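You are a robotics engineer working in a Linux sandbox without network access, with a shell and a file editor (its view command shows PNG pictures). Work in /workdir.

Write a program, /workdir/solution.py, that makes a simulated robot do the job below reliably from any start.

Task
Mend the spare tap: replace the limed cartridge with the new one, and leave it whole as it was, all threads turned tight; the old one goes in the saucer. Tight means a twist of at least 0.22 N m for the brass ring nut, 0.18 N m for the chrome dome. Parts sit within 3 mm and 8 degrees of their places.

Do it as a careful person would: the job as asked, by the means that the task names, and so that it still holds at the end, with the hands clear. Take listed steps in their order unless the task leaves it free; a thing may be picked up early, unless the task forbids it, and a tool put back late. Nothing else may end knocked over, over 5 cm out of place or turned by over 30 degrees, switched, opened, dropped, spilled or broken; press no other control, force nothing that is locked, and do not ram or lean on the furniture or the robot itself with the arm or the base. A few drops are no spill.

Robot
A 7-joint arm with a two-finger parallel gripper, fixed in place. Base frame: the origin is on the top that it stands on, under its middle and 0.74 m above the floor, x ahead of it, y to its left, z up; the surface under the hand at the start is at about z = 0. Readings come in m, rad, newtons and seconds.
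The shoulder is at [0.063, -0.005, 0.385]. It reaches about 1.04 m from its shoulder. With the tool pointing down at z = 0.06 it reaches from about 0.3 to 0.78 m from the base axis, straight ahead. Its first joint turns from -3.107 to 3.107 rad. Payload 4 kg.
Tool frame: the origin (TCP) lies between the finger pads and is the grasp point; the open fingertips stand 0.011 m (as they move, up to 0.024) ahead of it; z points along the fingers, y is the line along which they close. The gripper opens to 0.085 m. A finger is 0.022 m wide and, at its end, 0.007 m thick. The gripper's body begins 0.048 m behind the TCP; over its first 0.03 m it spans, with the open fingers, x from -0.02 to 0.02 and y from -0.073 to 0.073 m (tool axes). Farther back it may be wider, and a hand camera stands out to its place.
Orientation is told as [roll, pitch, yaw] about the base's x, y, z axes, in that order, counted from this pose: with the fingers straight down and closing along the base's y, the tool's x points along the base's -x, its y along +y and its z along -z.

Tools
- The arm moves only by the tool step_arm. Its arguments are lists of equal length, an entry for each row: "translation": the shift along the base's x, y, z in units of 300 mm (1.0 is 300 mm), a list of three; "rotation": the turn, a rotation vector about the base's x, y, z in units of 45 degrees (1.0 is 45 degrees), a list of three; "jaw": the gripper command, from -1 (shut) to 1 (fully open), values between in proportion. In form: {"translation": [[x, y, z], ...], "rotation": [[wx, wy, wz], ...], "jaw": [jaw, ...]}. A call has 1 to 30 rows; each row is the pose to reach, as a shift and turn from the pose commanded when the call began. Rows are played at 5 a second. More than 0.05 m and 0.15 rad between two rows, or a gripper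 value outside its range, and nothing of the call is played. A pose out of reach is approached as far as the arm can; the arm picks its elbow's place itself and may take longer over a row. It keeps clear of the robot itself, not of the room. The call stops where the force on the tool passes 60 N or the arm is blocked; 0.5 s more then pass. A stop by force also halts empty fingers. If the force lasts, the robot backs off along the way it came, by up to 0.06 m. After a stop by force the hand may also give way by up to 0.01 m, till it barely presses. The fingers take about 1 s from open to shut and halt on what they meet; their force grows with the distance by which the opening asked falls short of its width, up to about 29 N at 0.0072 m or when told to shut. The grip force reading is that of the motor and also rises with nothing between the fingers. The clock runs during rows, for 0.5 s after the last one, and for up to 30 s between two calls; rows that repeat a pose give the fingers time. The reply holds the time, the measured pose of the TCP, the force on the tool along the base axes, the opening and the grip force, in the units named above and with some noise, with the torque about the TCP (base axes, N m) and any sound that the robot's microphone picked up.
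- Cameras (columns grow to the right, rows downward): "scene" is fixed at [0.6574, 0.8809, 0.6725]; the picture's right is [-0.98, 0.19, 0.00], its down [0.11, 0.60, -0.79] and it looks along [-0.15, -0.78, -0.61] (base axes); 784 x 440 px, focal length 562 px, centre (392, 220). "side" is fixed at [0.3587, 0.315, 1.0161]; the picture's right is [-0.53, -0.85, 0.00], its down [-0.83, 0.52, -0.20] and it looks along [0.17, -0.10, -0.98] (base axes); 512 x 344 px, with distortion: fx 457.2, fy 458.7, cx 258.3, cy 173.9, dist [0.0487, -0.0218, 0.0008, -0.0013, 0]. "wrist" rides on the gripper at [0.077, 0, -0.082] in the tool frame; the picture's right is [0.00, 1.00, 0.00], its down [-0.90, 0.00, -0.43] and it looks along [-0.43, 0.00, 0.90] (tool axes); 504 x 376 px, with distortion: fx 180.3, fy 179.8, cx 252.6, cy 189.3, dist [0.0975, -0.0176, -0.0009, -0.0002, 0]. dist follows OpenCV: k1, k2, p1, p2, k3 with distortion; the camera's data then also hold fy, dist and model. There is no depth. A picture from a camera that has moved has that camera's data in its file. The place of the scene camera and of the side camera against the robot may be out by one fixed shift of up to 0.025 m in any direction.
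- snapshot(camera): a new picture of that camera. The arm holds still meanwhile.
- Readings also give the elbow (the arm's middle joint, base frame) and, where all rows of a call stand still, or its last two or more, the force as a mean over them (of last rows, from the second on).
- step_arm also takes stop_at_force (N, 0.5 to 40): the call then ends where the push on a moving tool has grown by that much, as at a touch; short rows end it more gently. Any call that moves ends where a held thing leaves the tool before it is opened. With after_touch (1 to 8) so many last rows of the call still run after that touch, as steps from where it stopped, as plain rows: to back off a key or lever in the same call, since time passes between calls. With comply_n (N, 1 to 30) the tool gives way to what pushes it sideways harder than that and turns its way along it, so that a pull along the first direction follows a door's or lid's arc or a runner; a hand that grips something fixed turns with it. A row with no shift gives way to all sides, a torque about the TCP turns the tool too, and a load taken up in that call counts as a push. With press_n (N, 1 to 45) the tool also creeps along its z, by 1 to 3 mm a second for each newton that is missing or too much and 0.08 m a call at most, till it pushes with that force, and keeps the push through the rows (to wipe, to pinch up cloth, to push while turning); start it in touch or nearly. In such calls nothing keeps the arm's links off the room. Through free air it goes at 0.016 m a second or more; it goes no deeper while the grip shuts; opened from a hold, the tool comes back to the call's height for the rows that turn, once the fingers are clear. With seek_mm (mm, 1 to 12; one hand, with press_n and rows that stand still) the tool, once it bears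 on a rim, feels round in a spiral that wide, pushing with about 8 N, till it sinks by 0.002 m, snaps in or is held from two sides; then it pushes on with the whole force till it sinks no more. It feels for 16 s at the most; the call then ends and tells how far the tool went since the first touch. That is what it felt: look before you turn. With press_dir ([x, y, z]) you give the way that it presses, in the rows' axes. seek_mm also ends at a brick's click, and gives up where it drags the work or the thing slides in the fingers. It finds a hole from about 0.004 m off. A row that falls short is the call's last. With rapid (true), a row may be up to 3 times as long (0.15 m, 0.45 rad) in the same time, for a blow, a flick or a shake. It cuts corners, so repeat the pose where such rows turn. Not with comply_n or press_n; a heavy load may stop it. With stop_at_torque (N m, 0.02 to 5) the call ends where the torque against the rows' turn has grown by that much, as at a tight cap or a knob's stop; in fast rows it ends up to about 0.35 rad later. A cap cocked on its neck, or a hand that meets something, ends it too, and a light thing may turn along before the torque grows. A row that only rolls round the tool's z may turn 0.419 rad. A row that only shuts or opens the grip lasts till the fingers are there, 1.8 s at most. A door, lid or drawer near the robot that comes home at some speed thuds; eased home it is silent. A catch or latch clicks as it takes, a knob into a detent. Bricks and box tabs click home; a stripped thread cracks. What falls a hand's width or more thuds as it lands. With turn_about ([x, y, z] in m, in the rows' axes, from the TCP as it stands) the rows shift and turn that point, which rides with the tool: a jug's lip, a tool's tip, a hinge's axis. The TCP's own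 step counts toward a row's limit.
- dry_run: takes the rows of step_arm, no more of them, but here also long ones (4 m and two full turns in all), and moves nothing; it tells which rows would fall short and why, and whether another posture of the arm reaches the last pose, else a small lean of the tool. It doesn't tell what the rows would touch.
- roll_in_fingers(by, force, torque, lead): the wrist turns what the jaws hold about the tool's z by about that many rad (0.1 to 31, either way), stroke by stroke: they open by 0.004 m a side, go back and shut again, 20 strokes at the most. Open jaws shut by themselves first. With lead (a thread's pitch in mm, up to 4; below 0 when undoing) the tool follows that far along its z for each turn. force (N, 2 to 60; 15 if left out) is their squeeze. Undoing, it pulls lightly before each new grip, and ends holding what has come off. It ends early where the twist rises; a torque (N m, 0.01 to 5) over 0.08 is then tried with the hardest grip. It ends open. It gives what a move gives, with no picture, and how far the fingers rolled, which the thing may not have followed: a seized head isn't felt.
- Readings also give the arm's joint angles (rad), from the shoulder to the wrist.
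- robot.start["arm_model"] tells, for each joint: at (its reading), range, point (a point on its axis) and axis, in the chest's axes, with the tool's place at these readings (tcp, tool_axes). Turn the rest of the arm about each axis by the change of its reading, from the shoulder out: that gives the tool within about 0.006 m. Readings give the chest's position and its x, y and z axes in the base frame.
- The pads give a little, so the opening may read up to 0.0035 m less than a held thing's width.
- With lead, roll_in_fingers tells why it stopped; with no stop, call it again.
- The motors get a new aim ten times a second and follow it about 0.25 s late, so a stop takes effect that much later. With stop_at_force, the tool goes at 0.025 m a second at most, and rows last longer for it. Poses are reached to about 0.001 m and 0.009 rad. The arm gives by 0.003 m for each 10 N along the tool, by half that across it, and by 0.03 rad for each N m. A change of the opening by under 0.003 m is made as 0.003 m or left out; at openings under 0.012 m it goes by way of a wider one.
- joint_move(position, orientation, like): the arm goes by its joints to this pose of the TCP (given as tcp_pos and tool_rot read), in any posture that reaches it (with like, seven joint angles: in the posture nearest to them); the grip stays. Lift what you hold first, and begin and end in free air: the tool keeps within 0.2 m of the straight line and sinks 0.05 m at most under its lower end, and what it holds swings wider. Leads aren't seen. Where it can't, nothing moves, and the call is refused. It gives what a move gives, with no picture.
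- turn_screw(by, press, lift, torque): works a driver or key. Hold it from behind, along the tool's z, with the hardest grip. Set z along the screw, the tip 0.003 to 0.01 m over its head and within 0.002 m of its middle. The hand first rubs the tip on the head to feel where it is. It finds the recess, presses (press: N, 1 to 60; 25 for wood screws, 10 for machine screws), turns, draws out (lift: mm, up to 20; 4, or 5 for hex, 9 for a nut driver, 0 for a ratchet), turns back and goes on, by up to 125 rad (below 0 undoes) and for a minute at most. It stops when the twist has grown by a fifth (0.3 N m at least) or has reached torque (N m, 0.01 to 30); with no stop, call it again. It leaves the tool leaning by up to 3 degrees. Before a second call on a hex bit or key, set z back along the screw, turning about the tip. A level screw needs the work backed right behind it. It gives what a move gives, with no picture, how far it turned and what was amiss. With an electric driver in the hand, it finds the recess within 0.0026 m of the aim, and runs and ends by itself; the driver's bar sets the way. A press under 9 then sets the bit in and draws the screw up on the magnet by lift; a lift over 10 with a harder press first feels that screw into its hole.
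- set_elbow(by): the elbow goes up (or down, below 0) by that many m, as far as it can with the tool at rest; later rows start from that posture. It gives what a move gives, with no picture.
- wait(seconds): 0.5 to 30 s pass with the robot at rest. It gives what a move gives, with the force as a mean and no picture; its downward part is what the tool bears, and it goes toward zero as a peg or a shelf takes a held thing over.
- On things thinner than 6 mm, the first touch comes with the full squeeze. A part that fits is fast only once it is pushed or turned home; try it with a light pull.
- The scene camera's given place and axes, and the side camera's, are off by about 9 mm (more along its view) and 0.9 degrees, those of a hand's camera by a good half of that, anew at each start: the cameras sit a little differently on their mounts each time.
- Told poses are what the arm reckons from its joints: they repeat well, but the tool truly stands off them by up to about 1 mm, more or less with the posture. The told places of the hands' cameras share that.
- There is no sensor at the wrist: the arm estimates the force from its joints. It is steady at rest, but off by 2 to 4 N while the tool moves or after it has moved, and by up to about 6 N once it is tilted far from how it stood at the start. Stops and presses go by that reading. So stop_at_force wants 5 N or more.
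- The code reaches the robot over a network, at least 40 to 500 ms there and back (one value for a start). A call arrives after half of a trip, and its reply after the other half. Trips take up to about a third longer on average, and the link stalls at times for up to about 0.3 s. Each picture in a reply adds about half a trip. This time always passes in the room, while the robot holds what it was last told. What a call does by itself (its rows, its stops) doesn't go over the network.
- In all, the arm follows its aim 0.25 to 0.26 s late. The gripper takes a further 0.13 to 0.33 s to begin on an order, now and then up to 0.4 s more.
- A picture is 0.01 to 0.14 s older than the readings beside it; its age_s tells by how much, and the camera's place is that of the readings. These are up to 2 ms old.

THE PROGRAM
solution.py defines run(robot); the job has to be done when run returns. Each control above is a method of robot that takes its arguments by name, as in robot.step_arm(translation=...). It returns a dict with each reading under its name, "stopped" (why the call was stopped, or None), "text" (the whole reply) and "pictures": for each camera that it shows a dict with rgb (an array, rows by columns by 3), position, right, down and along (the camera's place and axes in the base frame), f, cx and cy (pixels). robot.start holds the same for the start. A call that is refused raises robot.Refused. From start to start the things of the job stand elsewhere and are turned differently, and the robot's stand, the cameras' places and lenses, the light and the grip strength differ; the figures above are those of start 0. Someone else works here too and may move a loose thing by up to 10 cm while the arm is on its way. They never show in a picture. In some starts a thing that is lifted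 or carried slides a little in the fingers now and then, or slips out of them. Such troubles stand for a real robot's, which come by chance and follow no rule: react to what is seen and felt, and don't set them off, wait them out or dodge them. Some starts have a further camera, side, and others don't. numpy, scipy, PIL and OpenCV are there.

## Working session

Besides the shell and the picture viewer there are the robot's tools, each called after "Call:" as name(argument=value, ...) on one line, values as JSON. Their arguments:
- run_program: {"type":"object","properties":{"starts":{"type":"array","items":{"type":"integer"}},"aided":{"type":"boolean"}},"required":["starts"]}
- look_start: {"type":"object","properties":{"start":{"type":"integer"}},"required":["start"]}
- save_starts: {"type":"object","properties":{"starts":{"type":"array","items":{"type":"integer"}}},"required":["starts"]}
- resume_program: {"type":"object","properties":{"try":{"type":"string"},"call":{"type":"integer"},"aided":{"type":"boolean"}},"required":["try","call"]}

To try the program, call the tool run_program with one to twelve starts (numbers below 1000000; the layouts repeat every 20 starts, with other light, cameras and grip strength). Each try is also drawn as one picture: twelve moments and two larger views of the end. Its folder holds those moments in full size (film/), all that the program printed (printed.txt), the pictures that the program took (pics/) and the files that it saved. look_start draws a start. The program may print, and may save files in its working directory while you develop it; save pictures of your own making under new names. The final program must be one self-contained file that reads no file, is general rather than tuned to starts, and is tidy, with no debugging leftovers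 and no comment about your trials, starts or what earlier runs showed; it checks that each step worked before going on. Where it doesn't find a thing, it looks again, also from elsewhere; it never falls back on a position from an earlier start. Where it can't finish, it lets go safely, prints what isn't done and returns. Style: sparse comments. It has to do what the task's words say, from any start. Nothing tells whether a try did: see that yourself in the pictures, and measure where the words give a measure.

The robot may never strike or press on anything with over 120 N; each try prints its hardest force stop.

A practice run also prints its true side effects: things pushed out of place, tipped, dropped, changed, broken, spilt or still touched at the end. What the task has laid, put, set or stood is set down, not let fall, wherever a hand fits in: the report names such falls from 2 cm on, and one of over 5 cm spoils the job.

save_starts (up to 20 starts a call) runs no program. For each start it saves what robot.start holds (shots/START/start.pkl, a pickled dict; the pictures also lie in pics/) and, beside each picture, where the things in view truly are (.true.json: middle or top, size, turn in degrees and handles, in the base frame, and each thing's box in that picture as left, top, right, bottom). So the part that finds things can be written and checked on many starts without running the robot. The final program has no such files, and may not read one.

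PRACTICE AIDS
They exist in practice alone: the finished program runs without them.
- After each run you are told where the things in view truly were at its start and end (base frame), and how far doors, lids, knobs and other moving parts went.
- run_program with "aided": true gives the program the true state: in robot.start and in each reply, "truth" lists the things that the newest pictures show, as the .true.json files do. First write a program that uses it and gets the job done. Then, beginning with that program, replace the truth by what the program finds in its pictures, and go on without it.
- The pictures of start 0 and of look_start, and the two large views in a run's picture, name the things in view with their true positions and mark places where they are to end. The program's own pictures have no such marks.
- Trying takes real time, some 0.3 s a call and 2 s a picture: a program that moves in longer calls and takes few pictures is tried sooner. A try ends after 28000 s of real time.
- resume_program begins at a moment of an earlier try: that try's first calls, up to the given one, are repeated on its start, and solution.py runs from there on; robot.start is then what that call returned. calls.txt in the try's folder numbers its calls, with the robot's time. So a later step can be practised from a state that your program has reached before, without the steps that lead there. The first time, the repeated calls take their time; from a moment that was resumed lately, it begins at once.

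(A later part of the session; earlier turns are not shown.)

```bash
cd /workdir; cat dev/src/a_geo.py dev/src/b_shape.py dev/src/c_view.py
```

```text
"""Swap the cartridge of the spare tap: lever, dome and nut come off, and go back on tight."""
import itertools
from contextlib import suppress
from typing import NamedTuple

import cv2
import numpy as np
from scipy.optimize import least_squares
from scipy.spatial.transform import Rotation

PI = np.pi
SHOULDER = np.array([.063, 0., .385])
CAMERA_IN_TOOL = np.array([.077, 0., -.082])
CAMERA_AXES = Rotation.from_matrix([[0, -.903, -.43], [1, 0, 0], [0, -.43, .903]]).as_matrix()
HAND_ROW = 222
WRIST_TO_TCP, TCP_TO_TIPS, WRIST_RANGE, WIDE_OPEN = .31, .024, 3.2, .085
BODY_BALLS = np.array([[.077, 0, -.082, .035], [0, 0, -.07, .03], [0, 0, -.12, .045], [0, 0, -.2, .055], [0, 0, -.3, .065]])
TRAVEL, CLEAR, LOOKOUT = .235, .33, .43
READING_AXES = np.diag([-1., 1., -1.])
POINTING_DOWN = np.diag([1., -1., -1.])


def up(z):
    return np.array([0., 0., z])


def way(angle):
    return np.stack([np.cos(angle), np.sin(angle), 0. * angle], -1)


def flat(p, z=0.):
    return np.array([p[0], p[1], z])


def wrap(angle):
    return (angle + PI) % (2 * PI) - PI


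def norm(v):
    return np.linalg.norm(v, axis=-1)


def bearing(v):
    return np.arctan2(v[..., 1], v[..., 0])


def azimuth(p):
    return bearing(p - SHOULDER)


def turned(rotvec):
    return Rotation.from_rotvec(rotvec).as_matrix()


def yawed(angle):
    return turned(up(angle))


def attitude(heading, lean=0., bank=0.):
    """Tool axes with the camera towards heading; the fingers lean that way and bank to the left of it."""
    return Rotation.from_euler('ZXY', [heading, bank, -lean]).as_matrix() @ POINTING_DOWN


def best(found):
    return max(found, key=lambda one: one[0])


def lattice(*axes):
    return np.stack(np.meshgrid(*axes, indexing='ij'), -1).reshape(-1, len(axes))


def steps(half, step):
    n = int(round(half / step))
    return np.arange(-n, n + 1) * step


class Pose:
    """Place of a thing's foot and its axes; x points the way of the spout when it is built in."""

    def __init__(self, p, axes=0.):
        self.p = np.array(p, float)
        self.axes = yawed(axes) if np.ndim(axes) == 0 else axes

    def __call__(self, points):
        return np.asarray(points) @ self.axes.T + self.p

    def local(self, points):
        return (np.asarray(points) - self.p) @ self.axes

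    @property
    def yaw(self):
        return bearing(self.axes[:, 0])

    @property
    def tilt(self):
        return np.arccos(np.clip(self.axes[2, 2], -1, 1))


class Lathe:
    """A turned solid, from its section: (radius, height) in mm and whether that corner shows as a line."""

    def __init__(self, *corners):
        section = np.array(corners)[:, :2] / 1000
        ahead = np.roll(section, -1, 0) - section
        normals = np.stack([ahead[:, 1], -ahead[:, 0]], 1) / norm(ahead)[:, None]
        angles = np.arange(48) * PI / 24

        def spin(pair, offset=0.):
            return pair[0] * way(angles + offset) + up(pair[1])

        rows = []
        for i, corner in enumerate(section):
            if corner[0] > 0:
                rows.append((spin(corner), way(angles + PI / 2), spin(normals[i - 1]), spin(normals[i]), corners[i][2]))
            count = int(np.ceil(norm(ahead[i]) / .003)) if normals[i, 0] > .3 else 0
            for k in range(count):
                rows.append((spin(corner + ahead[i] * (k + .5) / count), spin(ahead[i] / norm(ahead[i])),
                             spin(normals[i], -PI / 48), spin(normals[i], PI / 48), 0))
        self.edges = [np.concatenate([np.broadcast_to(row[k], (48, 3)) for row in rows]) for k in range(5)]
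        mask = cv2.fillPoly(np.zeros((900, 400), np.uint8), [np.round(section * 4000).astype(np.int32)], 1)
        self.mask = cv2.erode(mask, np.ones((5, 5), np.uint8)) > 0

    def holds(self, points):
        row = np.clip(points[..., 2] * 4000, 0, 899).astype(int)
        column = np.clip(norm(points[..., :2]) * 4000, 0, 399).astype(int)
        return self.mask[row, column] & (points[..., 2] > .0005)


class Bar:
    """A box, from its middle and half sizes in mm; its x end is raised by the angle rise."""

    def __init__(self, middle, half, rise=0., pitch=.003):
        self.pose = Pose(np.array(middle) / 1000, turned([0., -rise, 0.]))
        self.half = np.array(half) / 1000
        rows = []
        for i, a, b in itertools.product(range(3), (-1, 1), (-1, 1)):
            along, first, second = (self.pose.axes[:, (i + k) % 3] for k in range(3))
            middle = self.pose.p + a * first * self.half[(i + 1) % 3] + b * second * self.half[(i + 2) % 3]
            count = max(1, int(2 * self.half[i] / pitch))
            for k in range(count):
                point = middle + along * self.half[i] * ((2 * k + 1) / count - 1)
                rows.append((point, along, a * first, b * second, np.ones(3)))
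        self.edges = list(np.array(rows).transpose(1, 0, 2))

    def holds(self, points):
        return (abs(self.pose.local(points)) < self.half - .0005).all(-1)


class Shape:
    def __init__(self, *solids):
        self.solids = solids
        self.points, self.tangents, self.left, self.right, sharp = (
            np.concatenate([solid.edges[k] for solid in solids]) for k in range(5))
        self.sharp = sharp[:, 0] > 0
        self.middle = (self.points.min(0) + self.points.max(0)) / 2

    def lowest(self, pose):
        return pose(self.points)[:, 2].min()

    def resting(self, p, axes):
        """The pose with these axes in which the shape has its middle over p and rests at p's height."""
        return Pose(p - flat(axes @ self.middle, self.lowest(Pose(np.zeros(3), axes))), axes)

    def outline(self, eye):
        """Points and directions of the edges that show from the place eye (in the shape's frame)."""
        sight = eye - self.points
        sight /= norm(sight)[:, None]
        left, right = (sight * self.left).sum(1) > 0, (sight * self.right).sum(1) > 0
        shown = np.flatnonzero((left != right) | (self.sharp & left))
        path = self.points[shown, None] + sight[shown, None] * np.arange(0, .06, .001)[:, None]
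        shown = shown[~np.any([solid.holds(path).any(1) for solid in self.solids], 0)]
        return self.points[shown], self.tangents[shown]


class Part:
    """Heights count from the foot: waist is that of its widest round, grip that of the TCP when it is built in.

    seat is the height of the foot in the tap, width the opening at the grip, and rests are the ways it can lie.
    """

    def __init__(self, name, shape, rests, radius, height, waist, seat, grip, width, pitch=0.):
        self.name, self.shape, self.rests = name, shape, [np.eye(3)] + rests
        self.radius, self.height, self.waist = radius, height, waist
        self.seat, self.grip, self.width, self.pitch = seat, grip, width, pitch
        self.in_tap, self.has_handle = name != 'new cartridge', name == 'lever'
        self.pose, self.stands, self.lost, self.threaded = None, not self.in_tap, False, 0.


LEVER_SEAT, MARK_HEIGHT = .157, .025


def make_parts():
    lever = Shape(Lathe((0, 0, 0), (20.5, 0, 1), (20.5, 22, 1), (0, 25, 0)), Bar((54.5, 0, 23), (37.5, 7.5, 3), .13))
    dome = Shape(Lathe((24.5, 0, 1), (26.5, 0, 1), (26.5, 24, 0), (26, 30, 1), (14.8, 37.75, 1), (14.8, 37, 0),
                       (24.5, 27, 0)))
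    nut = Shape(Lathe((21, 0, 1), (23.25, 0, 1), (23, 19.5, 1), (13, 19.5, 1), (13, 17, 0), (21, 17, 0)))
    body = Lathe((0, 0, 0), (17, 0, 1), (17, 34.75, 1), (12.25, 34.75, 0), (12.25, 49.75, 1), (0, 49.75, 0))
    cartridge = Shape(body, Bar((0, 0, 57.75), (4.4, 4.4, 8)), Bar((-18.5, 0, 21), (2, 2.5, 9)))
    lying, upturned = turned([0, PI / 2, 0]), turned([0, PI, 0])
    lever_rests = [turned([0, PI + .07, 0])] + [turned([0, .14, 0]) @ turned([side, 0, 0]) for side in (PI / 2, -PI / 2)]
    return (Part('lever', lever, lever_rests, .021, .025, .012, LEVER_SEAT, .024, .042),
            Part('dome', dome, [lying, upturned], .0265, .038, .015, .118, .027, .053, .0015),
            Part('nut', nut, [lying, upturned], .024, .0195, .01, .124, .0235, .0475, .0015),
            Part('old cartridge', cartridge, [lying], .0175, .066, .02, .106, .074, .009),
            Part('new cartridge', cartridge, [lying], .0175, .066, .02, .106, .074, .009))


BOARD = Shape(Bar((0, 0, 46.5), (95, 65, 1), pitch=.005))
SAUCER = Shape(Lathe((0, 0, 0), (40, 0, 0), (61, 22, 1), (40, 5, 0), (0, 5, 0)))


class View:
    """One picture with its camera model; colours count only in the first rows, above the fingers."""

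    def __init__(self, picture, shift=np.zeros(3), mount=np.zeros(6), rows=HAND_ROW):
        self.rgb = picture['rgb'].astype(np.float32)
        self.log = np.log(self.rgb + 12)
        self.log[rows:] = np.nan
        self.told = Pose(np.array(picture['position']) - shift, Rotation.from_matrix(
            np.array([picture['right'], picture['down'], picture['along']], float).T).as_matrix())
        self.focal = np.array([picture['f'], picture.get('fy') or picture['f']])
        self.centre = np.array([picture['cx'], picture['cy']]) - .5
        self.dist = np.zeros(5) if picture.get('dist') is None else np.array(picture['dist'])
        self.tensor = None
        self.remount(mount)

    def remount(self, mount):
        self.camera = Pose(self.told(mount[:3]), self.told.axes @ turned(mount[3:6]))

    def tool(self):
        axes = self.told.axes @ CAMERA_AXES.T
        return Pose(self.told.p - axes @ CAMERA_IN_TOOL, axes)

    def pixel(self, points):
        q = self.camera.local(points)
        depth = np.maximum(q[..., 2], 1e-6)
        x, y = q[..., 0] / depth, q[..., 1] / depth
        k1, k2, p1, p2, k3 = self.dist
        r = np.minimum(x * x + y * y, 3.5)
        gain = 1 + r * (k1 + r * (k2 + r * k3))
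        bent = [x * gain + 2 * p1 * x * y + p2 * (r + 2 * x * x), y * gain + p1 * (r + 2 * y * y) + 2 * p2 * x * y]
        return np.clip(np.stack(bent, -1) * self.focal + self.centre, -9000, 9000)

    @staticmethod
    def sample(image, pixels, outside=0.):
        return cv2.remap(image, pixels.astype(np.float32), None, cv2.INTER_LINEAR, borderValue=(outside,) * 4)

    def plan(self, middle, half, step):
        """Log colours on a level square about middle (rows along x), NaN where nothing shows."""
        offsets = steps(half, step)
        points = middle + lattice(offsets, offsets, [0.]).reshape(len(offsets), -1, 3)
        return self.sample(self.log, self.pixel(points), np.nan), points

    def contrast(self, points, tangents):
        """How well the picture shows an edge at each point, running the way of its tangent."""
        if self.tensor is None:
            fine = cv2.GaussianBlur(cv2.resize(self.rgb, None, fx=2, fy=2, interpolation=cv2.INTER_CUBIC), (0, 0), 1.4)
            level = cv2.GaussianBlur(fine.mean(2), (0, 0), 12)[..., None] + 15
            gx, gy = (cv2.Sobel(fine, -1, *order, scale=.25) / level for order in ((1, 0), (0, 1)))
            self.tensor = np.stack([(gx * gx).mean(2), (gx * gy).mean(2), (gy * gy).mean(2)], -1)
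        pixels = self.pixel(points)
        run = self.pixel(points + .001 * tangents) - pixels
        x, y = np.moveaxis(run / (norm(run)[..., None] + 1e-9), -1, 0)
        xx, xy, yy = np.moveaxis(self.sample(self.tensor, 2 * pixels + .5), -1, 0)
        along = np.clip(x * x * xx + 2 * x * y * xy + y * y * yy, 0, None)
        across = np.clip(xx + yy - along, 0, None)
        return np.log1p(np.clip(np.sqrt(across) - np.sqrt(along), 0, None) / .04)
```

```bash
cd /workdir; cat dev/src/d_find.py dev/src/e_fit.py
```

```text
BOARD_END, BOARD_SIDE, BOARD_TOP, BOARD_AHEAD = .095, .065, .0475, .02


def redness(log):
    return log[..., 0] - 2 * log[..., 1] + log[..., 2]


def blueness(log):
    return log[..., 2] - log[..., 0]


def warmth(log):
    return log[..., 0] - log[..., 2]


def mean_over(field, kernel, least=.6):
    """Mean of a field under a sliding mask; NaN where too little of it was seen."""
    seen = np.isfinite(field)
    kernel = kernel.astype(np.float32) / kernel.sum()
    total, share = (cv2.filter2D(image.astype(np.float32), -1, kernel, borderType=cv2.BORDER_CONSTANT)
                    for image in (np.where(seen, field, 0), seen))
    return np.where(share > least, total / np.maximum(share, 1e-3), np.nan)


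def mask_grid(half, step):
    return np.meshgrid(steps(half, step), steps(half, step), indexing='ij')


def peaks(score, points, spacing, count):
    score = np.nan_to_num(score, nan=-9.)
    found = []
    for _ in range(count):
        index = np.unravel_index(score.argmax(), score.shape)
        found.append((float(score[index]), points[index]))
        score = np.where(norm(points - points[index]) < spacing, -9., score)
    return found


def spot_score(field, inner, outer, step):
    """How far a disc stands out from the ring round it, counted on its two weakest sides."""
    x, y = mask_grid(1.5 * outer, step)
    radius, sector = np.hypot(x, y), np.floor(np.arctan2(y, x) * 3 / PI) % 6
    ring = [mean_over(field, (radius > outer) & (radius < 1.5 * outer) & (sector == k)) for k in range(6)]
    ring = np.sort(np.nan_to_num(ring, nan=9.), 0)
    return mean_over(field, radius <= inner) - ring[4]


def in_reach(points):
    return abs(norm((points - SHOULDER)[..., :2]) - .58) < .42


def find_saucer(view, middle, half):
    log, points = view.plan(flat(middle, .014), half, .005)
    score = spot_score(redness(log), .05, .068, .005)
    return peaks(np.where(in_reach(points), score, np.nan), points, .1, 1)[0]


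def find_blue(view, middle, half):
    log, points = view.plan(flat(middle, .025), half, .004)
    blue = blueness(log)
    score = spot_score(blue, .012, .04, .004)
    score = np.minimum(score, 2 * mean_over(blue, np.hypot(*mask_grid(.012, .004)) <= .012))
    return peaks(np.where(in_reach(points), score, np.nan), points, .05, 1)[0]


def oddness(log, step):
    """How far the colours in each spot of a plan stand out from those round about."""
    seen = np.isfinite(log).all(-1)
    log = np.nan_to_num(log - np.median(log[seen], 0))
    log -= cv2.medianBlur(np.clip(128 + 64 * log, 0, 255).astype(np.uint8), 31) / 64 - 2
    odd = np.minimum(abs(log).mean(-1) + abs(warmth(log)), .8)
    return mean_over(np.where(seen, odd, np.nan), np.hypot(*mask_grid(.02, step)) <= .02)


def find_board(view, middle, half, count):
    """Dark oblongs of the board's size on wood, as (score, middle)."""
    step = .005
    log, points = view.plan(flat(middle, BOARD_TOP), half, step)
    light, warm = log[..., 0] * .5 + log[..., 1] * .5, warmth(log)
    x, y = mask_grid(.14, step)
    scores = []
    for yaw in np.arange(24) * PI / 24:
        u, v = x * np.cos(yaw) + y * np.sin(yaw), y * np.cos(yaw) - x * np.sin(yaw)
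        sides = []
        for beyond, span in ((u - BOARD_END, abs(v) < BOARD_SIDE), (-u - BOARD_END, abs(v) < BOARD_SIDE),
                             (v - BOARD_SIDE, abs(u) < BOARD_END), (-v - BOARD_SIDE, abs(u) < BOARD_END)):
            outside, inside = span & (abs(beyond - .011) < .009), span & (abs(beyond + .011) < .009)
            sides.append(np.minimum(mean_over(light, outside) - mean_over(light, inside), .5)
                         + np.minimum(mean_over(warm, outside) - mean_over(warm, inside), .4))
        scores.append(np.min(sides, 0) / 2 + np.mean(sides, 0) / 2)
    scores = np.where(in_reach(points), np.nan_to_num(scores, nan=-9.).max(0), np.nan)
    return [(score, flat(centre)) for score, centre in peaks(scores, points, .08, count)]


def board_sides(view, board):
    """For each side of the board, how much lighter and warmer it is just outside than just inside."""
    sides = []
    for k, (out, half) in enumerate([(BOARD_END, BOARD_SIDE), (BOARD_SIDE, BOARD_END)] * 2):
        normal, along = way(board.yaw + k * PI / 2), way(board.yaw + (k + 1) * PI / 2)
        points = board.p + up(BOARD_TOP) + out * normal + np.outer(np.linspace(-half, half, 30), along)
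        outside, inside = view.sample(view.log, view.pixel([points + .004 * normal, points - .004 * normal]), np.nan)
        step = np.nan_to_num(outside - inside)
        sides.append(np.mean(step[:, :2].mean(1).clip(-.3, .3) + warmth(step).clip(-.2, .2)))
    return np.array(sides)


def shift(direction):
    return np.r_[direction, 0., 0., 0.]


def spin(axis):
    return np.r_[0., 0., 0., axis]


LEVEL = [shift([1, 0, 0]), shift([0, 1, 0])]
TURNING = [spin([0, 0, 1])]


def match(views, shape, pose, twists, pivot):
    """Edge scores of a shape at a pose moved by each of the twists about the pivot."""
    turns = Rotation.from_rotvec(twists[:, 3:]).as_matrix().transpose(0, 2, 1)
    total = 0.
    for view in views:
        points, tangents = shape.outline(pose.local(view.camera.p))
        points, tangents = pose(points), tangents @ pose.axes.T
        moved = (points - pivot) @ turns + (pivot + twists[:, None, :3])
        total = total + view.contrast(moved, tangents @ turns).mean(1)
    return total / len(views)


def fit(views, shape, pose, freedoms, ranges, pivot=np.zeros(3)):
    """Search a grid of (half, step) along each freedom, then close in. Gives the score and the pose."""
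    freedoms = np.array(freedoms, float)
    offsets = lattice(*[steps(*one) for one in ranges])
    near = lattice(*[[0., -1., 1.]] * len(ranges)) * [step for _, step in ranges]
    for scale in (0, .7, .5, .5, .25, .12, .06):
        twists = (near * scale if scale else offsets) @ freedoms
        centre = pose(pivot)
        scores = np.concatenate([match(views, shape, pose, twists[k:k + 4000], centre)
                                 for k in range(0, len(twists), 4000)])
        best = twists[scores.argmax()]
        pose = Pose(centre + turned(best[3:]) @ (pose.p - centre) + best[:3], turned(best[3:]) @ pose.axes)
    return float(scores.max()), pose


def fit_resting(views, part, p):
    """The best of all the ways in which a part can rest near p, as (score, pose)."""
    shape, found = part.shape, []
    for rest in part.rests:
        turns = part.has_handle or abs(rest[2, 2]) < .5
        twists = lattice(steps(.036, .003), steps(.036, .003), [0.], [0.], [0.], steps(.087 * turns, .087))
        rough = []
        for yaw in np.arange(24 if turns else 1) * PI / 12:
            pose = shape.resting(p, yawed(yaw) @ rest)
            scores = match(views, shape, pose, twists, pose(shape.middle))
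            twist = twists[scores.argmax()]
            rough.append((scores.max(), shape.resting(p + twist[:3], yawed(yaw + twist[5]) @ rest)))
        for _, pose in sorted(rough, key=lambda one: -one[0])[:3]:
            found.append(fit(views, shape, pose, LEVEL + TURNING, [(.003, .0015)] * 2 + [(.09, .03)], shape.middle))
    return best(found)


def is_blue(view, pose):
    log = view.sample(view.log, view.pixel(pose([[up(.025), up(.035), up(.042)]])))
    return np.nan_to_num(blueness(log)).mean() > .3


def find_mark(view, middle, half=.02):
    """The lever's red and blue mark near middle, as (score, its middle, the yaw of the lever)."""
    step = .0004
    log, points = view.plan(middle, half + .012, step)
    warm = warmth(log)
    warm = np.nan_to_num(warm, nan=0.)
    smooth = cv2.GaussianBlur(warm, (0, 0), .0012 / step)

    def seen_at(offset):
        return cv2.warpAffine(smooth, np.array([[1, 0, -offset[1] / step], [0, 1, -offset[0] / step]]),
                              smooth.shape, borderMode=cv2.BORDER_REPLICATE)

    ring = np.array([seen_at(.011 * way(angle)) for angle in np.arange(8) * PI / 4])
    high, low = ring.max(0), ring.min(0)
    score = np.max([np.minimum(seen_at(.003 * way(angle)) - high, low - seen_at(-.003 * way(angle)))
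                    for angle in np.arange(24) * PI / 12], 0)
    score, centre = peaks(np.where(norm(points - middle) < half, score, np.nan), points, 1., 1)[0]
    distance = norm(points - centre)
    warm = warm - np.median(warm[abs(distance - .0105) < .0015])
    spots = []
    for sign in (1, -1):
        weight = sign * warm * (distance < .009)
        weight = np.clip(weight - .4 * weight.max(), 0, None) + 1e-12
        spots.append((weight[..., None] * points).sum((0, 1)) / weight.sum())
    return score, (spots[0] + spots[1]) / 2, bearing(spots[0] - spots[1]) + PI / 2


def find_key(view, pose):
    """The pose of a standing cartridge turned so that its key lies where the white rib shows."""
    angles = np.arange(120) * PI / 60

    def whiteness(*offsets):
        points = pose.p + up(.03) + .0195 * way(angles[:, None] + offsets)
        log = view.sample(view.log, view.pixel(points))
        return np.nan_to_num(2 * log[..., 2] - log[..., 0]).mean(1)

    score = whiteness(-.06, 0., .06) - np.maximum(whiteness(-.36, -.3), whiteness(.3, .36))
    return Pose(pose.p, angles[score.argmax()] + PI)


def calibrate(views, marks):
    """How the hand camera sits on its mount, from one mark seen in several views.

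    Gives the mount, the place under the mark and each view's error in pixels.
    """
    pixels = [view.pixel(mark) for view, mark in zip(views, marks)]
    guess = np.median(marks, 0)

    def errors(x):
        for view in views:
            view.remount(x[:6])
        seen = [view.pixel([x[6], x[7], guess[2]]) - pixel for view, pixel in zip(views, pixels)]
        return np.r_[np.ravel(seen) / .3, x[:3] / .012, x[3:6] / .015]

    x = least_squares(errors, np.r_[np.zeros(6), guess[:2]], x_scale=.001, loss='soft_l1').x
    return x[:6], flat(x[6:]), .3 * norm(errors(x)[:-6].reshape(-1, 2))
```

```bash
cd /workdir; cat dev/src/f_arm.py dev/src/g_bench.py
```

```text
class Trouble(Exception):
    """A step did not work."""


class Grip(NamedTuple):
    """A pose of the hand, with the opening of its fingers."""
    p: np.ndarray
    heading: float
    lean: float = 0.
    opening: float = WIDE_OPEN
    bank: float = 0.

    @property
    def tool(self):
        return Pose(self.p, attitude(self.heading, self.lean, self.bank))

    def moved(self, p, turn):
        return self._replace(p=Pose(p, turn)(self.p), heading=self.heading + turn)

    def spare_reach(self):
        """How far inside its range the wrist stays as the hand comes down to this pose."""
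        wrist = self.tool(up(-WRIST_TO_TCP)) - SHOULDER
        spans = norm([wrist, wrist + up(max(TRAVEL - self.p[2], 0.))])
        return min(spans.min() - .26, .71 - spans.max(), norm(flat(wrist)) - .19, norm(flat(self.p - SHOULDER)) - .19)

    def balls(self):
        """The hand as balls: their middles and radii."""
        y = self.opening / 2
        finger = np.array([[.006, y + .004, .018, .005], [-.006, y + .004, .018, .005], [0, y + .008, -.005, .012],
                           [0, .035 + y / 2, -.05, .02]])
        balls = np.vstack([finger, finger * [1, -1, 1, 1], BODY_BALLS])
        return self.tool(balls[:, :3]), balls[:, 3]


def lookout(p, z=LOOKOUT):
    """The place nearest to p from which the hand can look down with any heading."""
    return flat(SHOULDER, z) + np.clip(norm(flat(p - SHOULDER)), .33, .56) * way(azimuth(p))


def tip_depth(lean):
    """How far the fingertips reach under the TCP."""
    return TCP_TO_TIPS * np.cos(lean) + .011 * abs(np.sin(lean))


class Arm:
    """Moves the tool by place, heading, lean and bank, and keeps the last readings."""

    def __init__(self, robot):
        self.robot = robot
        self.opening, self.lean, self.bank = WIDE_OPEN, 0., 0.
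        self.mount, self.camera_shifts, self.heard = np.zeros(6), [], ''
        self.read(robot.start)

    def read(self, reply):
        self.reply = reply
        axes = Rotation.from_euler('xyz', reply['tool_rot']).as_matrix() @ READING_AXES
        self.tool = self.aim = Pose(reply['tcp_pos'], axes)
        self.gap = reply['finger_gap']
        self.heard += str(reply.get('heard', ''))

    @property
    def height(self):
        return self.tool.p[2]

    @property
    def heading(self):
        return bearing(self.aim.axes[:, 1]) + PI / 2

    @property
    def wrist(self):
        """The heading counted from the arm's own direction, with the turns that the last joint has made."""
        joint = self.reply['joint angles'][6]
        return joint + wrap(self.heading - azimuth(self.aim.p) - joint)

    @property
    def elbow_aside(self):
        return (self.reply['elbow'] - SHOULDER) @ way(azimuth(self.tool(up(-WRIST_TO_TCP))) + PI / 2)

    def move_elbow(self, by):
        with suppress(self.robot.Refused):
            self.read(self.robot.set_elbow(by=by))

    def straighten(self):
        """Take the elbow-up posture, in which the wrist turns equally far both ways."""
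        p, heading = self.aim.p, azimuth(self.aim.p)
        orientation = Rotation.from_matrix(attitude(heading) @ READING_AXES).as_euler('xyz')
        with suppress(self.robot.Refused):
            self.read(self.robot.joint_move(position=p.tolist(), orientation=orientation.tolist(),
                                            like=[float(heading), .4, 0., 1.4, 0., 1.3, 0.]))
            self.lean = self.bank = 0.

    def withdraw(self):
        """Go up and back to the usual posture, from wherever the hand was stopped."""
        with suppress(Trouble):
            self.rise(TRAVEL, slowly=.003)
        with suppress(Trouble):
            self.go(lookout(self.aim.p, max(self.height, CLEAR)), lean=0., bank=0.)
        self.straighten()

    def offsets(self, rows):
        shifts = np.array([row.p - self.aim.p for row in rows])
        return shifts, Rotation.from_matrix([row.axes @ self.aim.axes.T for row in rows]).as_rotvec()

    def play(self, rows, **stops):
        """Gives False where the call was cut short. An elbow that nears the robot's mast is swung aside."""
        for _ in range(4):
            shifts, turns = self.offsets(rows)
            self.read(self.robot.step_arm(translation=(shifts / .3).tolist(), rotation=(turns / (PI / 4)).tolist(),
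                                          jaw=[float(2 * self.opening / WIDE_OPEN - 1)] * len(rows), **stops))
            if "near the robot's body" not in self.reply['text']:
                break
            self.move_elbow(-.025)
            shifts, turns = self.offsets(rows)
            rows = rows[np.argmin(norm(shifts) + .3 * norm(turns)):]
        for sign in ('left the tool', 'out of reach', 'passed its limit', 'blocked'):
            if sign in self.reply['text']:
                _, self.bank, pitch = Rotation.from_matrix(self.aim.axes @ POINTING_DOWN).as_euler('ZXY')
                self.lean = -pitch
                raise Trouble(f'the move was stopped ({sign})')
        if self.reply['stopped']:
            return False
        self.aim = rows[-1]
        return True

    def go(self, p=None, heading=None, lean=None, bank=None, turn=0., step=.04, swing=.13, rest=1, **stops):
        start, angles = self.aim.p, np.array([self.heading, self.lean, self.bank])
        p = start if p is None else p
        self.lean = self.lean if lean is None else lean
        self.bank = self.bank if bank is None else bank
        if heading is not None:
            turn = wrap(heading - angles[0])
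            wrist = self.wrist + turn - wrap(azimuth(p) - azimuth(start))
            turn -= 2 * PI * np.sign(wrist) * (abs(wrist) > WRIST_RANGE)
        change = np.array([turn, self.lean - angles[1], self.bank - angles[2]])
        count = int(max(norm(p - start) / step, norm(change) / swing)) + 1
        rows = [Pose(start + share * (p - start), attitude(*(angles + share * change)))
                for share in np.r_[np.arange(1, count + 1) / count, np.ones(rest)]]
        for some in np.array_split(rows, int(max(len(rows) / 28, abs(turn) / 2.5)) + 1):
            if not self.play(list(some), **stops):
                return False
            if count > 5 and not stops and abs(self.elbow_aside) > .18:
                self.move_elbow(.06)
        return True

    def roll(self, turn):
        self.go()
        self.go(turn=turn, swing=.2)

    def centre_over(self, p, tip=np.zeros(3)):
        """Take out the last millimetre, till the point tip of the tool stands over p."""
        for _ in range(2):
            error = flat(p - self.tool(tip))
            if norm(error) < .0006:
                break
            self.go(self.aim.p + error)

    def rise(self, z, slowly=0.):
        if slowly:
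            self.go(self.aim.p + up(slowly), step=.0015, rest=0)
        if z > self.aim.p[2] + .001:
            self.go(flat(self.aim.p, z))

    def lower(self, z, force=6.):
        """Go down to z or to a touch, and tell the height; a touch counts once it is felt twice."""
        goal = flat(self.aim.p, z)
        for _ in range(4):
            before = self.height
            if self.go(goal, stop_at_force=force) or before - self.height < .001:
                break
        return self.height

    def travel(self, p, heading, lean=0.):
        """Go over everything that stands on the table, then down to p. Wide leans are made in the arm's own plane."""
        near = norm(flat(p - self.aim.p)) < .09 and abs(wrap(heading - self.heading)) + abs(lean - self.lean) < .3
        z = max(self.aim.p[2] if near else TRAVEL, p[2])
        self.rise(z)
        if max(lean, self.lean) > .6 and not near:
            self.go(heading=azimuth(self.aim.p))
            self.go(lookout(p, CLEAR), azimuth(p), 0.)
            self.straighten()
            self.go(flat(p, z), azimuth(p), lean)
        self.go(flat(p, z), heading, lean)
        if p[2] < z - .0001 and self.lower(p[2], 8.) > p[2] + .005:
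            raise Trouble('the hand met something on its way down')

    def set_fingers(self, opening):
        self.opening = min(opening, WIDE_OPEN)
        self.play([self.aim] * 3)

    def roll_in_fingers(self, **how):
        self.read(self.robot.roll_in_fingers(**how))
        self.opening = min(self.gap, WIDE_OPEN)
        return self.reply['fingers rolled']

    def look(self, rows=HAND_ROW):
        picture = self.robot.snapshot(camera='wrist')['pictures']['wrist']
        self.camera_shifts.append(View(picture).tool().p - self.tool.p)
        return View(picture, np.median(self.camera_shifts, 0), self.mount, rows)


TAP_POSTS = np.array([[0, .03, .19], [.05, .015, .135], [.075, .015, .135], [.1, .015, .135], [.125, .015, .135],
                      [.15, .018, .135]])
HANDLE = np.array([[.04, 0., .021], [.062, 0., .024], [.084, 0., .027]])
TALLEST = .28


def past_corner(a, b):
    """Signed distance from a square corner, given those from its two sides."""
    return np.hypot(a.clip(0), b.clip(0)) + np.maximum(a, b).clip(None, 0)


class Bench:
    """What stands where: the tap, the saucer, the parts, and the bare wood round them."""
    CELL = .005
    HALF = .55

    def __init__(self, views, tap, saucer, parts):
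        self.tap, self.saucer, self.parts = tap, saucer, parts
        self.middle, self.taken = tap.p, []
        plans = [view.plan(self.middle, self.HALF, self.CELL) for view in views]
        points = plans[0][1]
        warm = np.nan_to_num([mean_over(warmth(log), np.ones((3, 3))) for log, _ in plans], nan=-1.).max(0)
        wood = warm > .6 * np.median(warm[abs(norm(points - tap.p) - .2) < .06].clip(.2))
        wood |= self.beside_board(points) < .03
        for centre, radius, _ in self.posts():
            wood |= norm(points - centre) < radius + .025
        wood = cv2.morphologyEx(wood.astype(np.uint8), cv2.MORPH_CLOSE, np.ones((3, 3), np.uint8))
        self.bare = cv2.distanceTransform(wood, cv2.DIST_L2, 5) * self.CELL

    def part_posts(self, without=None):
        """The parts that stand or lie about, as upright cylinders: (middle, radius, height)."""
        posts = []
        for part in self.parts:
            if part.pose and part is not without:
                top = part.pose(part.shape.points)[:, 2].max()
                posts += [(flat(part.pose(up(z))), part.radius, top) for z in (.01, part.height - .01)]
                posts += [(flat(part.pose(point)), .012, top) for point in HANDLE if part.has_handle]
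        return posts

    def tap_posts(self):
        return [(self.tap([x, 0, 0]), radius, height) for x, radius, height in TAP_POSTS]

    def posts(self, without=None):
        return (self.tap_posts() + self.part_posts(without) + [(self.saucer.p, .062, .022)]
                + [(p, .04, .07) for p in self.taken])

    def beside_board(self, points):
        beyond = abs(self.tap.local(points)[..., :2] - [BOARD_AHEAD, 0.]) - [BOARD_END, BOARD_SIDE]
        return past_corner(beyond[..., 0], beyond[..., 1])

    def bare_at(self, points):
        cells = np.round((points - self.middle + self.HALF)[..., :2] / self.CELL).astype(int)
        cells = cells.clip(0, len(self.bare) - 1)
        return self.bare[cells[..., 0], cells[..., 1]]

    def room(self, points, without=None):
        """How far each point is from the nearest thing; whatever isn't wood counts as a tall wall."""
        things = [(self.bare_at(points), TALLEST), (self.beside_board(points), BOARD_TOP)]
        things += [(norm((points - centre)[..., :2]) - radius, height) for centre, radius, height in self.posts(without)]
        return np.min([past_corner(beside, points[..., 2] - height) for beside, height in things], 0)

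    def leeways(self, grip, without=None):
        """The room round each ball of the hand, and for the arm; far below zero out of reach."""
        (middles, radii), spare = grip.balls(), grip.spare_reach()
        return np.r_[self.room(middles, without) - radii, .4 * spare - (spare < 0)]

    def ease(self, grip, without=None):
        """Higher for a grip that leaves the hand more room and turns the wrist less."""
        wrist = abs(wrap(grip.heading - azimuth(grip.p)))
        room = self.leeways(grip, without).clip(None, .03)
        return (room.mean() + room.min() + 3 * min(room.min(), 0) - .002 * wrist
                - .05 * (wrist + abs(grip.lean) + abs(grip.bank) > 2.8))

    def parking(self, part, grips, handle):
        """A free place near the tap and a turn that suit the grips and the way of the handle, given about the origin."""
        level = grips[0].lean > 1
        points = self.tap.p + lattice(steps(.4, .01), steps(.4, .01), [0.])
        score = self.room(points, part).clip(None, .095) - .05 * norm(points - self.tap.p)
        score -= .1 * (abs(azimuth(points)) - PI / 2).clip(0)
        score[abs(norm((points - SHOULDER)[..., :2]) - .49 - .21 * level) > .15 - .04 * level] = np.nan
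        options = []
        for merit, p in peaks(score, points, .025, 30):
            for turn in azimuth(p) + steps(.4 if level else 2.4, .4):
                merit_here = merit + sum(self.ease(grip.moved(p, turn), part) for grip in grips)
                if part.has_handle:
                    merit_here += min(self.room(Pose(p, turn + handle)(HANDLE * [1, 0, 0]), part).min(), .07)
                options.append((merit_here, p, turn))
        _, p, turn = best(options)
        if self.room(p, part) < .04:
            raise Trouble(f'there is no room for the {part.name}')
        return p, turn
```

```bash
cd /workdir; cat dev/src/h_eyes.py
```

```text
def reaching_lean(p):
    """The least lean of the hand with which it reaches out to p on the table."""
    leans = [lean for lean in (0., .3, .55, .8) if Grip(flat(p, .07), azimuth(p), lean).spare_reach() > 0]
    return (leans + [1.])[0]


class Eyes:
    """Finds the things with the hand camera and keeps the bench up to date."""

    def __init__(self, arm, parts):
        self.arm, self.parts = arm, parts
        self.bench = self.board = self.board_look = self.tap_on_board = self.overview = None

    def look_round(self, p, z=LOOKOUT):
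        p = lookout(p, z)
        self.arm.rise(z)
        self.arm.go(p, lean=0.)
        for turn in (0., 2.1, -2.1):
            if turn <= 0:
                self.arm.straighten()
            self.arm.go(p, azimuth(p) + turn)
            yield self.arm.look()

    def sweep(self):
        """Pictures from ever more places round the tap."""
        for offset in way(np.arange(6) * PI / 3) * .22:
            if self.bench.bare_at(lookout(self.bench.tap.p + offset)) > .03:
                yield from self.look_round(self.bench.tap.p + offset, CLEAR)

    def look_down_on(self, p, heading, z):
        self.arm.travel(flat(p, z) - .07 * way(heading), heading)
        return self.arm.look()

    def look_out_at(self, p, lean):
        heading = azimuth(p)
        self.arm.travel(flat(p, TRAVEL + .015) - min(.034 + .27 * lean, .22) * way(heading), heading, lean)
        return self.arm.look()

    def look_from(self, p, direction):
        """A slanting picture of p from that side, as close as there is room for; None if there is none."""
        headings = sorted(direction + np.radians([50, 70, 90, -50, -70, -90]), key=lambda one: abs(wrap(one - azimuth(p))))
        for distance, heading in itertools.product((.18, .23, .29, .36, .45), headings):
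            eye = p + distance * (.5 * way(direction) + up(.866))
            grip = Grip(eye - attitude(heading) @ CAMERA_IN_TOOL, heading, 0., self.arm.opening)
            if self.bench.leeways(grip).min() > .01 and self.bench.room(np.linspace(p, eye, 12)[3:]).min() > 0:
                with suppress(Trouble):
                    self.arm.travel(grip.p, heading)
                    return self.arm.look()
                self.arm.withdraw()
                break
        return None

    def likely_places(self):
        """Where to look for the tap: between saucer and cartridge as the fixed cameras show them, then elsewhere."""
        views = [View(picture, rows=len(picture['rgb']))
                 for name, picture in self.arm.robot.start['pictures'].items() if name != 'wrist']
        saucer = best(find_saucer(view, SHOULDER, 1.) for view in views)
        cartridge = best(find_blue(view, SHOULDER, 1.) for view in views)
        places = [p for (score, p), least in ((saucer, .3), (cartridge, .62)) if score > least]
        return [np.mean(places, 0)] * (len(places) == 2) + places + [self.arm.aim.p]

    @staticmethod
    def boards_in(views, middle, half):
        found = sorted((one for view in views for one in find_board(view, middle, half, 3)), key=lambda one: -one[0])
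        boards = []
        for _, p in found:
            if Grip(flat(p, TRAVEL), azimuth(p)).spare_reach() > 0 and all(norm(p - other) > .06 for other in boards):
                boards.append(p)
        return boards[:3]

    def survey(self):
        for place in self.likely_places():
            views = list(self.look_round(place))
            for p in self.boards_in(views, self.arm.aim.p, .45):
                if tap := self.calibrate_on(p):
                    self.chart(views, tap)
                    return
                self.arm.rise(LOOKOUT)
        raise Trouble('the tap was not found')

    def calibrate_on(self, p):
        """Watch the lever's mark from all round: that gives the camera's true mount and the pose of the tap."""
        mark, outward = flat(p, LEVER_SEAT + MARK_HEIGHT), azimuth(p)
        views, marks, yaws = [], [], []
        for turn, back, z in ((0, .04, .31), (0, .07, .235), (0, 0, .22), (2.1, 0, .22), (2.1, .07, .235),
                              (-2.1, .04, .29), (-2.1, .07, .235), (-2.1, 0, .22)):
            self.arm.travel(flat(mark, z) - back * way(outward + turn), outward + turn)
            view = self.arm.look(rows=HAND_ROW + 40)
            score, middle, yaw = find_mark(view, mark, .03 if marks else .06)
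            if score > .08:
                views.append(view)
                marks.append(middle)
                yaws.append(yaw)
                mark = np.mean(marks, 0)
            elif not marks:
                return None
        mount, axis, errors = calibrate(views, marks)
        if (errors < .7).sum() < 6:
            return None
        self.arm.mount = mount
        return Pose(axis, bearing(way(np.array(yaws)).sum(0)))

    def chart(self, views, tap):
        self.board, self.board_look = self.fit_board(Pose(tap([BOARD_AHEAD, 0., 0.]), tap.yaw))
        self.tap_on_board = self.board.local(tap.p)
        if norm(self.tap_on_board + [BOARD_AHEAD, 0., 0.]) > .006:
            raise Trouble('the board is not where the tap stands')
        self.overview = list(self.look_round(tap.p))
        for view in views:
            view.remount(self.arm.mount)
        views = views + self.overview
        saucer = best(find_saucer(view, tap.p, .55) for view in views)[1]
        cartridge = best(find_blue(view, tap.p, .45) for view in views)[1]
        self.parts[-1].pose = Pose(flat(cartridge))
        self.bench = Bench(views, Pose(tap.p, self.board.yaw), Pose(flat(saucer)), self.parts)

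    def fit_board(self, guess, half=.01):
        """The board is always seen from the same side, so that a small move of it shows truly."""
        view = self.look_down_on(guess.p, azimuth(guess.p), TRAVEL + .005)
        _, board = fit([view], BOARD, guess, LEVEL + TURNING, [(half, .002), (half, .002), (8 * half, .02)])
        return board, board_sides(view, board)

    def board_guesses(self):
        yield self.board, .01
        for p in self.boards_in(list(self.look_round(self.board.p)), self.board.p, .3):
            yield Pose(p, self.board.yaw), .034

    def find_tap(self):
        for guess, half in self.board_guesses():
            board, sides = self.fit_board(guess, half)
            if norm(board.p - guess.p) > .004:
                board, sides = self.fit_board(board)
            if (sides > .5 * self.board_look - .04).all():
                self.board = board
                self.bench.tap = Pose(board(self.tap_on_board), board.yaw)
                return self.bench.tap
        raise Trouble('the tap was not found again')

    def saucer_guesses(self):
        yield self.bench.saucer.p
        for view in itertools.chain(self.look_round(self.bench.saucer.p), self.sweep()):
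            score, p = find_saucer(view, self.bench.tap.p, .6)
            if score > .3:
                yield flat(p)

    def find_saucer(self, lean=None):
        for guess in self.saucer_guesses():
            for _ in range(2):
                view = self.look_out_at(guess, reaching_lean(guess) if lean is None else lean)
                score, p = find_saucer(view, guess, .25)
                if score < .3:
                    break
                if norm(flat(p) - guess) < .025:
                    self.bench.saucer = fit([view], SAUCER, Pose(flat(p)), LEVEL, [(.012, .002)] * 2)[1]
                    return view
                guess = flat(p)
        raise Trouble('the saucer was not found')

    def saucer_is_filled(self):
        log, points = self.find_saucer().plan(self.bench.saucer.p + up(.02), .055, .002)
        red = redness(log)[norm((points - self.bench.saucer.p)[..., :2]) < .052]
        return np.mean(red < .4 * np.nanpercentile(red, 75)) > .08

    @staticmethod
    def shows_mark(view, lever, turn=.3):
        mark = lever(up(MARK_HEIGHT))
        score, middle, yaw = find_mark(view, mark)
        return score > .08 and norm(middle - mark) < .003 and abs(wrap(yaw - lever.yaw)) < turn

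    def inspect(self, part):
        """Whether a part stands upright near its last place with room to take it; if so, just where."""
        guess = part.pose
        for _ in range(3):
            z = part.height + .045

            def poses(heading):
                return [(Grip(flat(guess.p, part.grip), heading, 0., part.width + .025), part),
                        (Grip(flat(guess.p, z) - .07 * way(heading), heading, 0., self.arm.opening), None)]

            headings = guess.yaw + steps(.4, .2) if part.has_handle else azimuth(guess.p) + steps(2.6, .2)
            heading = max(headings, key=lambda one: sum(self.bench.ease(*pose) for pose in poses(one)))
            if min(self.bench.leeways(*pose).min() for pose in poses(heading)) < 0:
                return False
            view = self.look_down_on(guess.p, heading, z)
            ranges = [(.018, .0015)] * 2 + [(.15 * part.has_handle, .03)]
            score, pose = fit([view], part.shape, guess, LEVEL + TURNING, ranges)
            if 'cartridge' in part.name:
                ranges = [(.001, .0005)] * 2 + [(.12, .03)]
                score, pose = fit([view], part.shape, find_key(view, pose), LEVEL + TURNING, ranges)
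            if score < .45 or part.has_handle and not self.shows_mark(view, pose):
                return False
            if norm(pose.p - guess.p) < .008:
                part.pose = pose
                return True
            guess = pose
        return False

    def odd_spots(self, part):
        """Places that may hold a stray part: first what has changed since the start, then whatever isn't wood."""
        middle, step = self.bench.middle, .004

        def spots(odd, points, least):
            for centre, radius, _ in self.bench.part_posts(part) + self.bench.tap_posts():
                odd = np.where(norm(points - centre) < radius + .02, .5 * odd, odd)
            return [p for score, p in peaks(np.where(in_reach(points), odd, np.nan), points, .045, 5) if score > least]

        plans = [(view.plan(middle, .6, step), old.plan(middle, .6, step)[0])
                 for view, old in zip(self.look_round(middle), self.overview)]
        odd = np.sort([np.nan_to_num(oddness(log - old, step), nan=-1.) for (log, _), old in plans], 0)
        yield from spots(np.where(odd[1] < 0, .8 * odd[2], odd[1]), plans[0][0][1], .2)
        if part.lost:
            for view in self.sweep():
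                log, points = view.plan(middle, .6, step)
                yield from spots(np.where(self.bench.room(points, part) > .02, oddness(log, step), 0.), points, .4)

    def examine(self, p):
        """Look at a place from three sides; gives the loose part that is there, with its pose noted, or None."""
        views = (self.look_from(p + up(.015), azimuth(p) + turn) for turn in np.radians([180, 60, -60, 120, -120, 0, 150]))
        views = list(itertools.islice(filter(None, views), 3))
        if not views:
            return None
        floors = [p] + [p + up(BOARD_TOP)] * int(self.bench.beside_board(p) < .03)
        floors += [p + up(.005)] * int(norm(p - self.bench.saucer.p) < .05)
        found = [(*fit_resting(views, part, floor), part) for part in self.parts if not part.in_tap for floor in floors]
        score, pose, part = best([(0., None, None)] + [
            (score, pose, part) for score, pose, part in found if is_blue(views[0], pose) == (part is self.parts[-1])])
        if score < .55:
            return None
        part.pose = pose
        return part

    def search(self, part):
        """Find a part however it lies; its pose is None where that fails."""
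        last = [flat(part.pose(part.shape.middle))] if part.pose else []
        seen = []
        for p in itertools.chain(last, self.odd_spots(part)):
            if len(seen) < 12 and all(norm(p - other) > .025 for other in seen):
                seen.append(p)
                if self.examine(p) is part:
                    part.lost = False
                    return
        part.pose, part.lost = None, True

    def lever_sits_right(self):
        tap = self.find_tap()
        view = self.look_down_on(tap.p, azimuth(tap.p), TRAVEL)
        return self.shows_mark(view, Pose(tap(up(LEVER_SEAT)), tap.yaw), .14)
```

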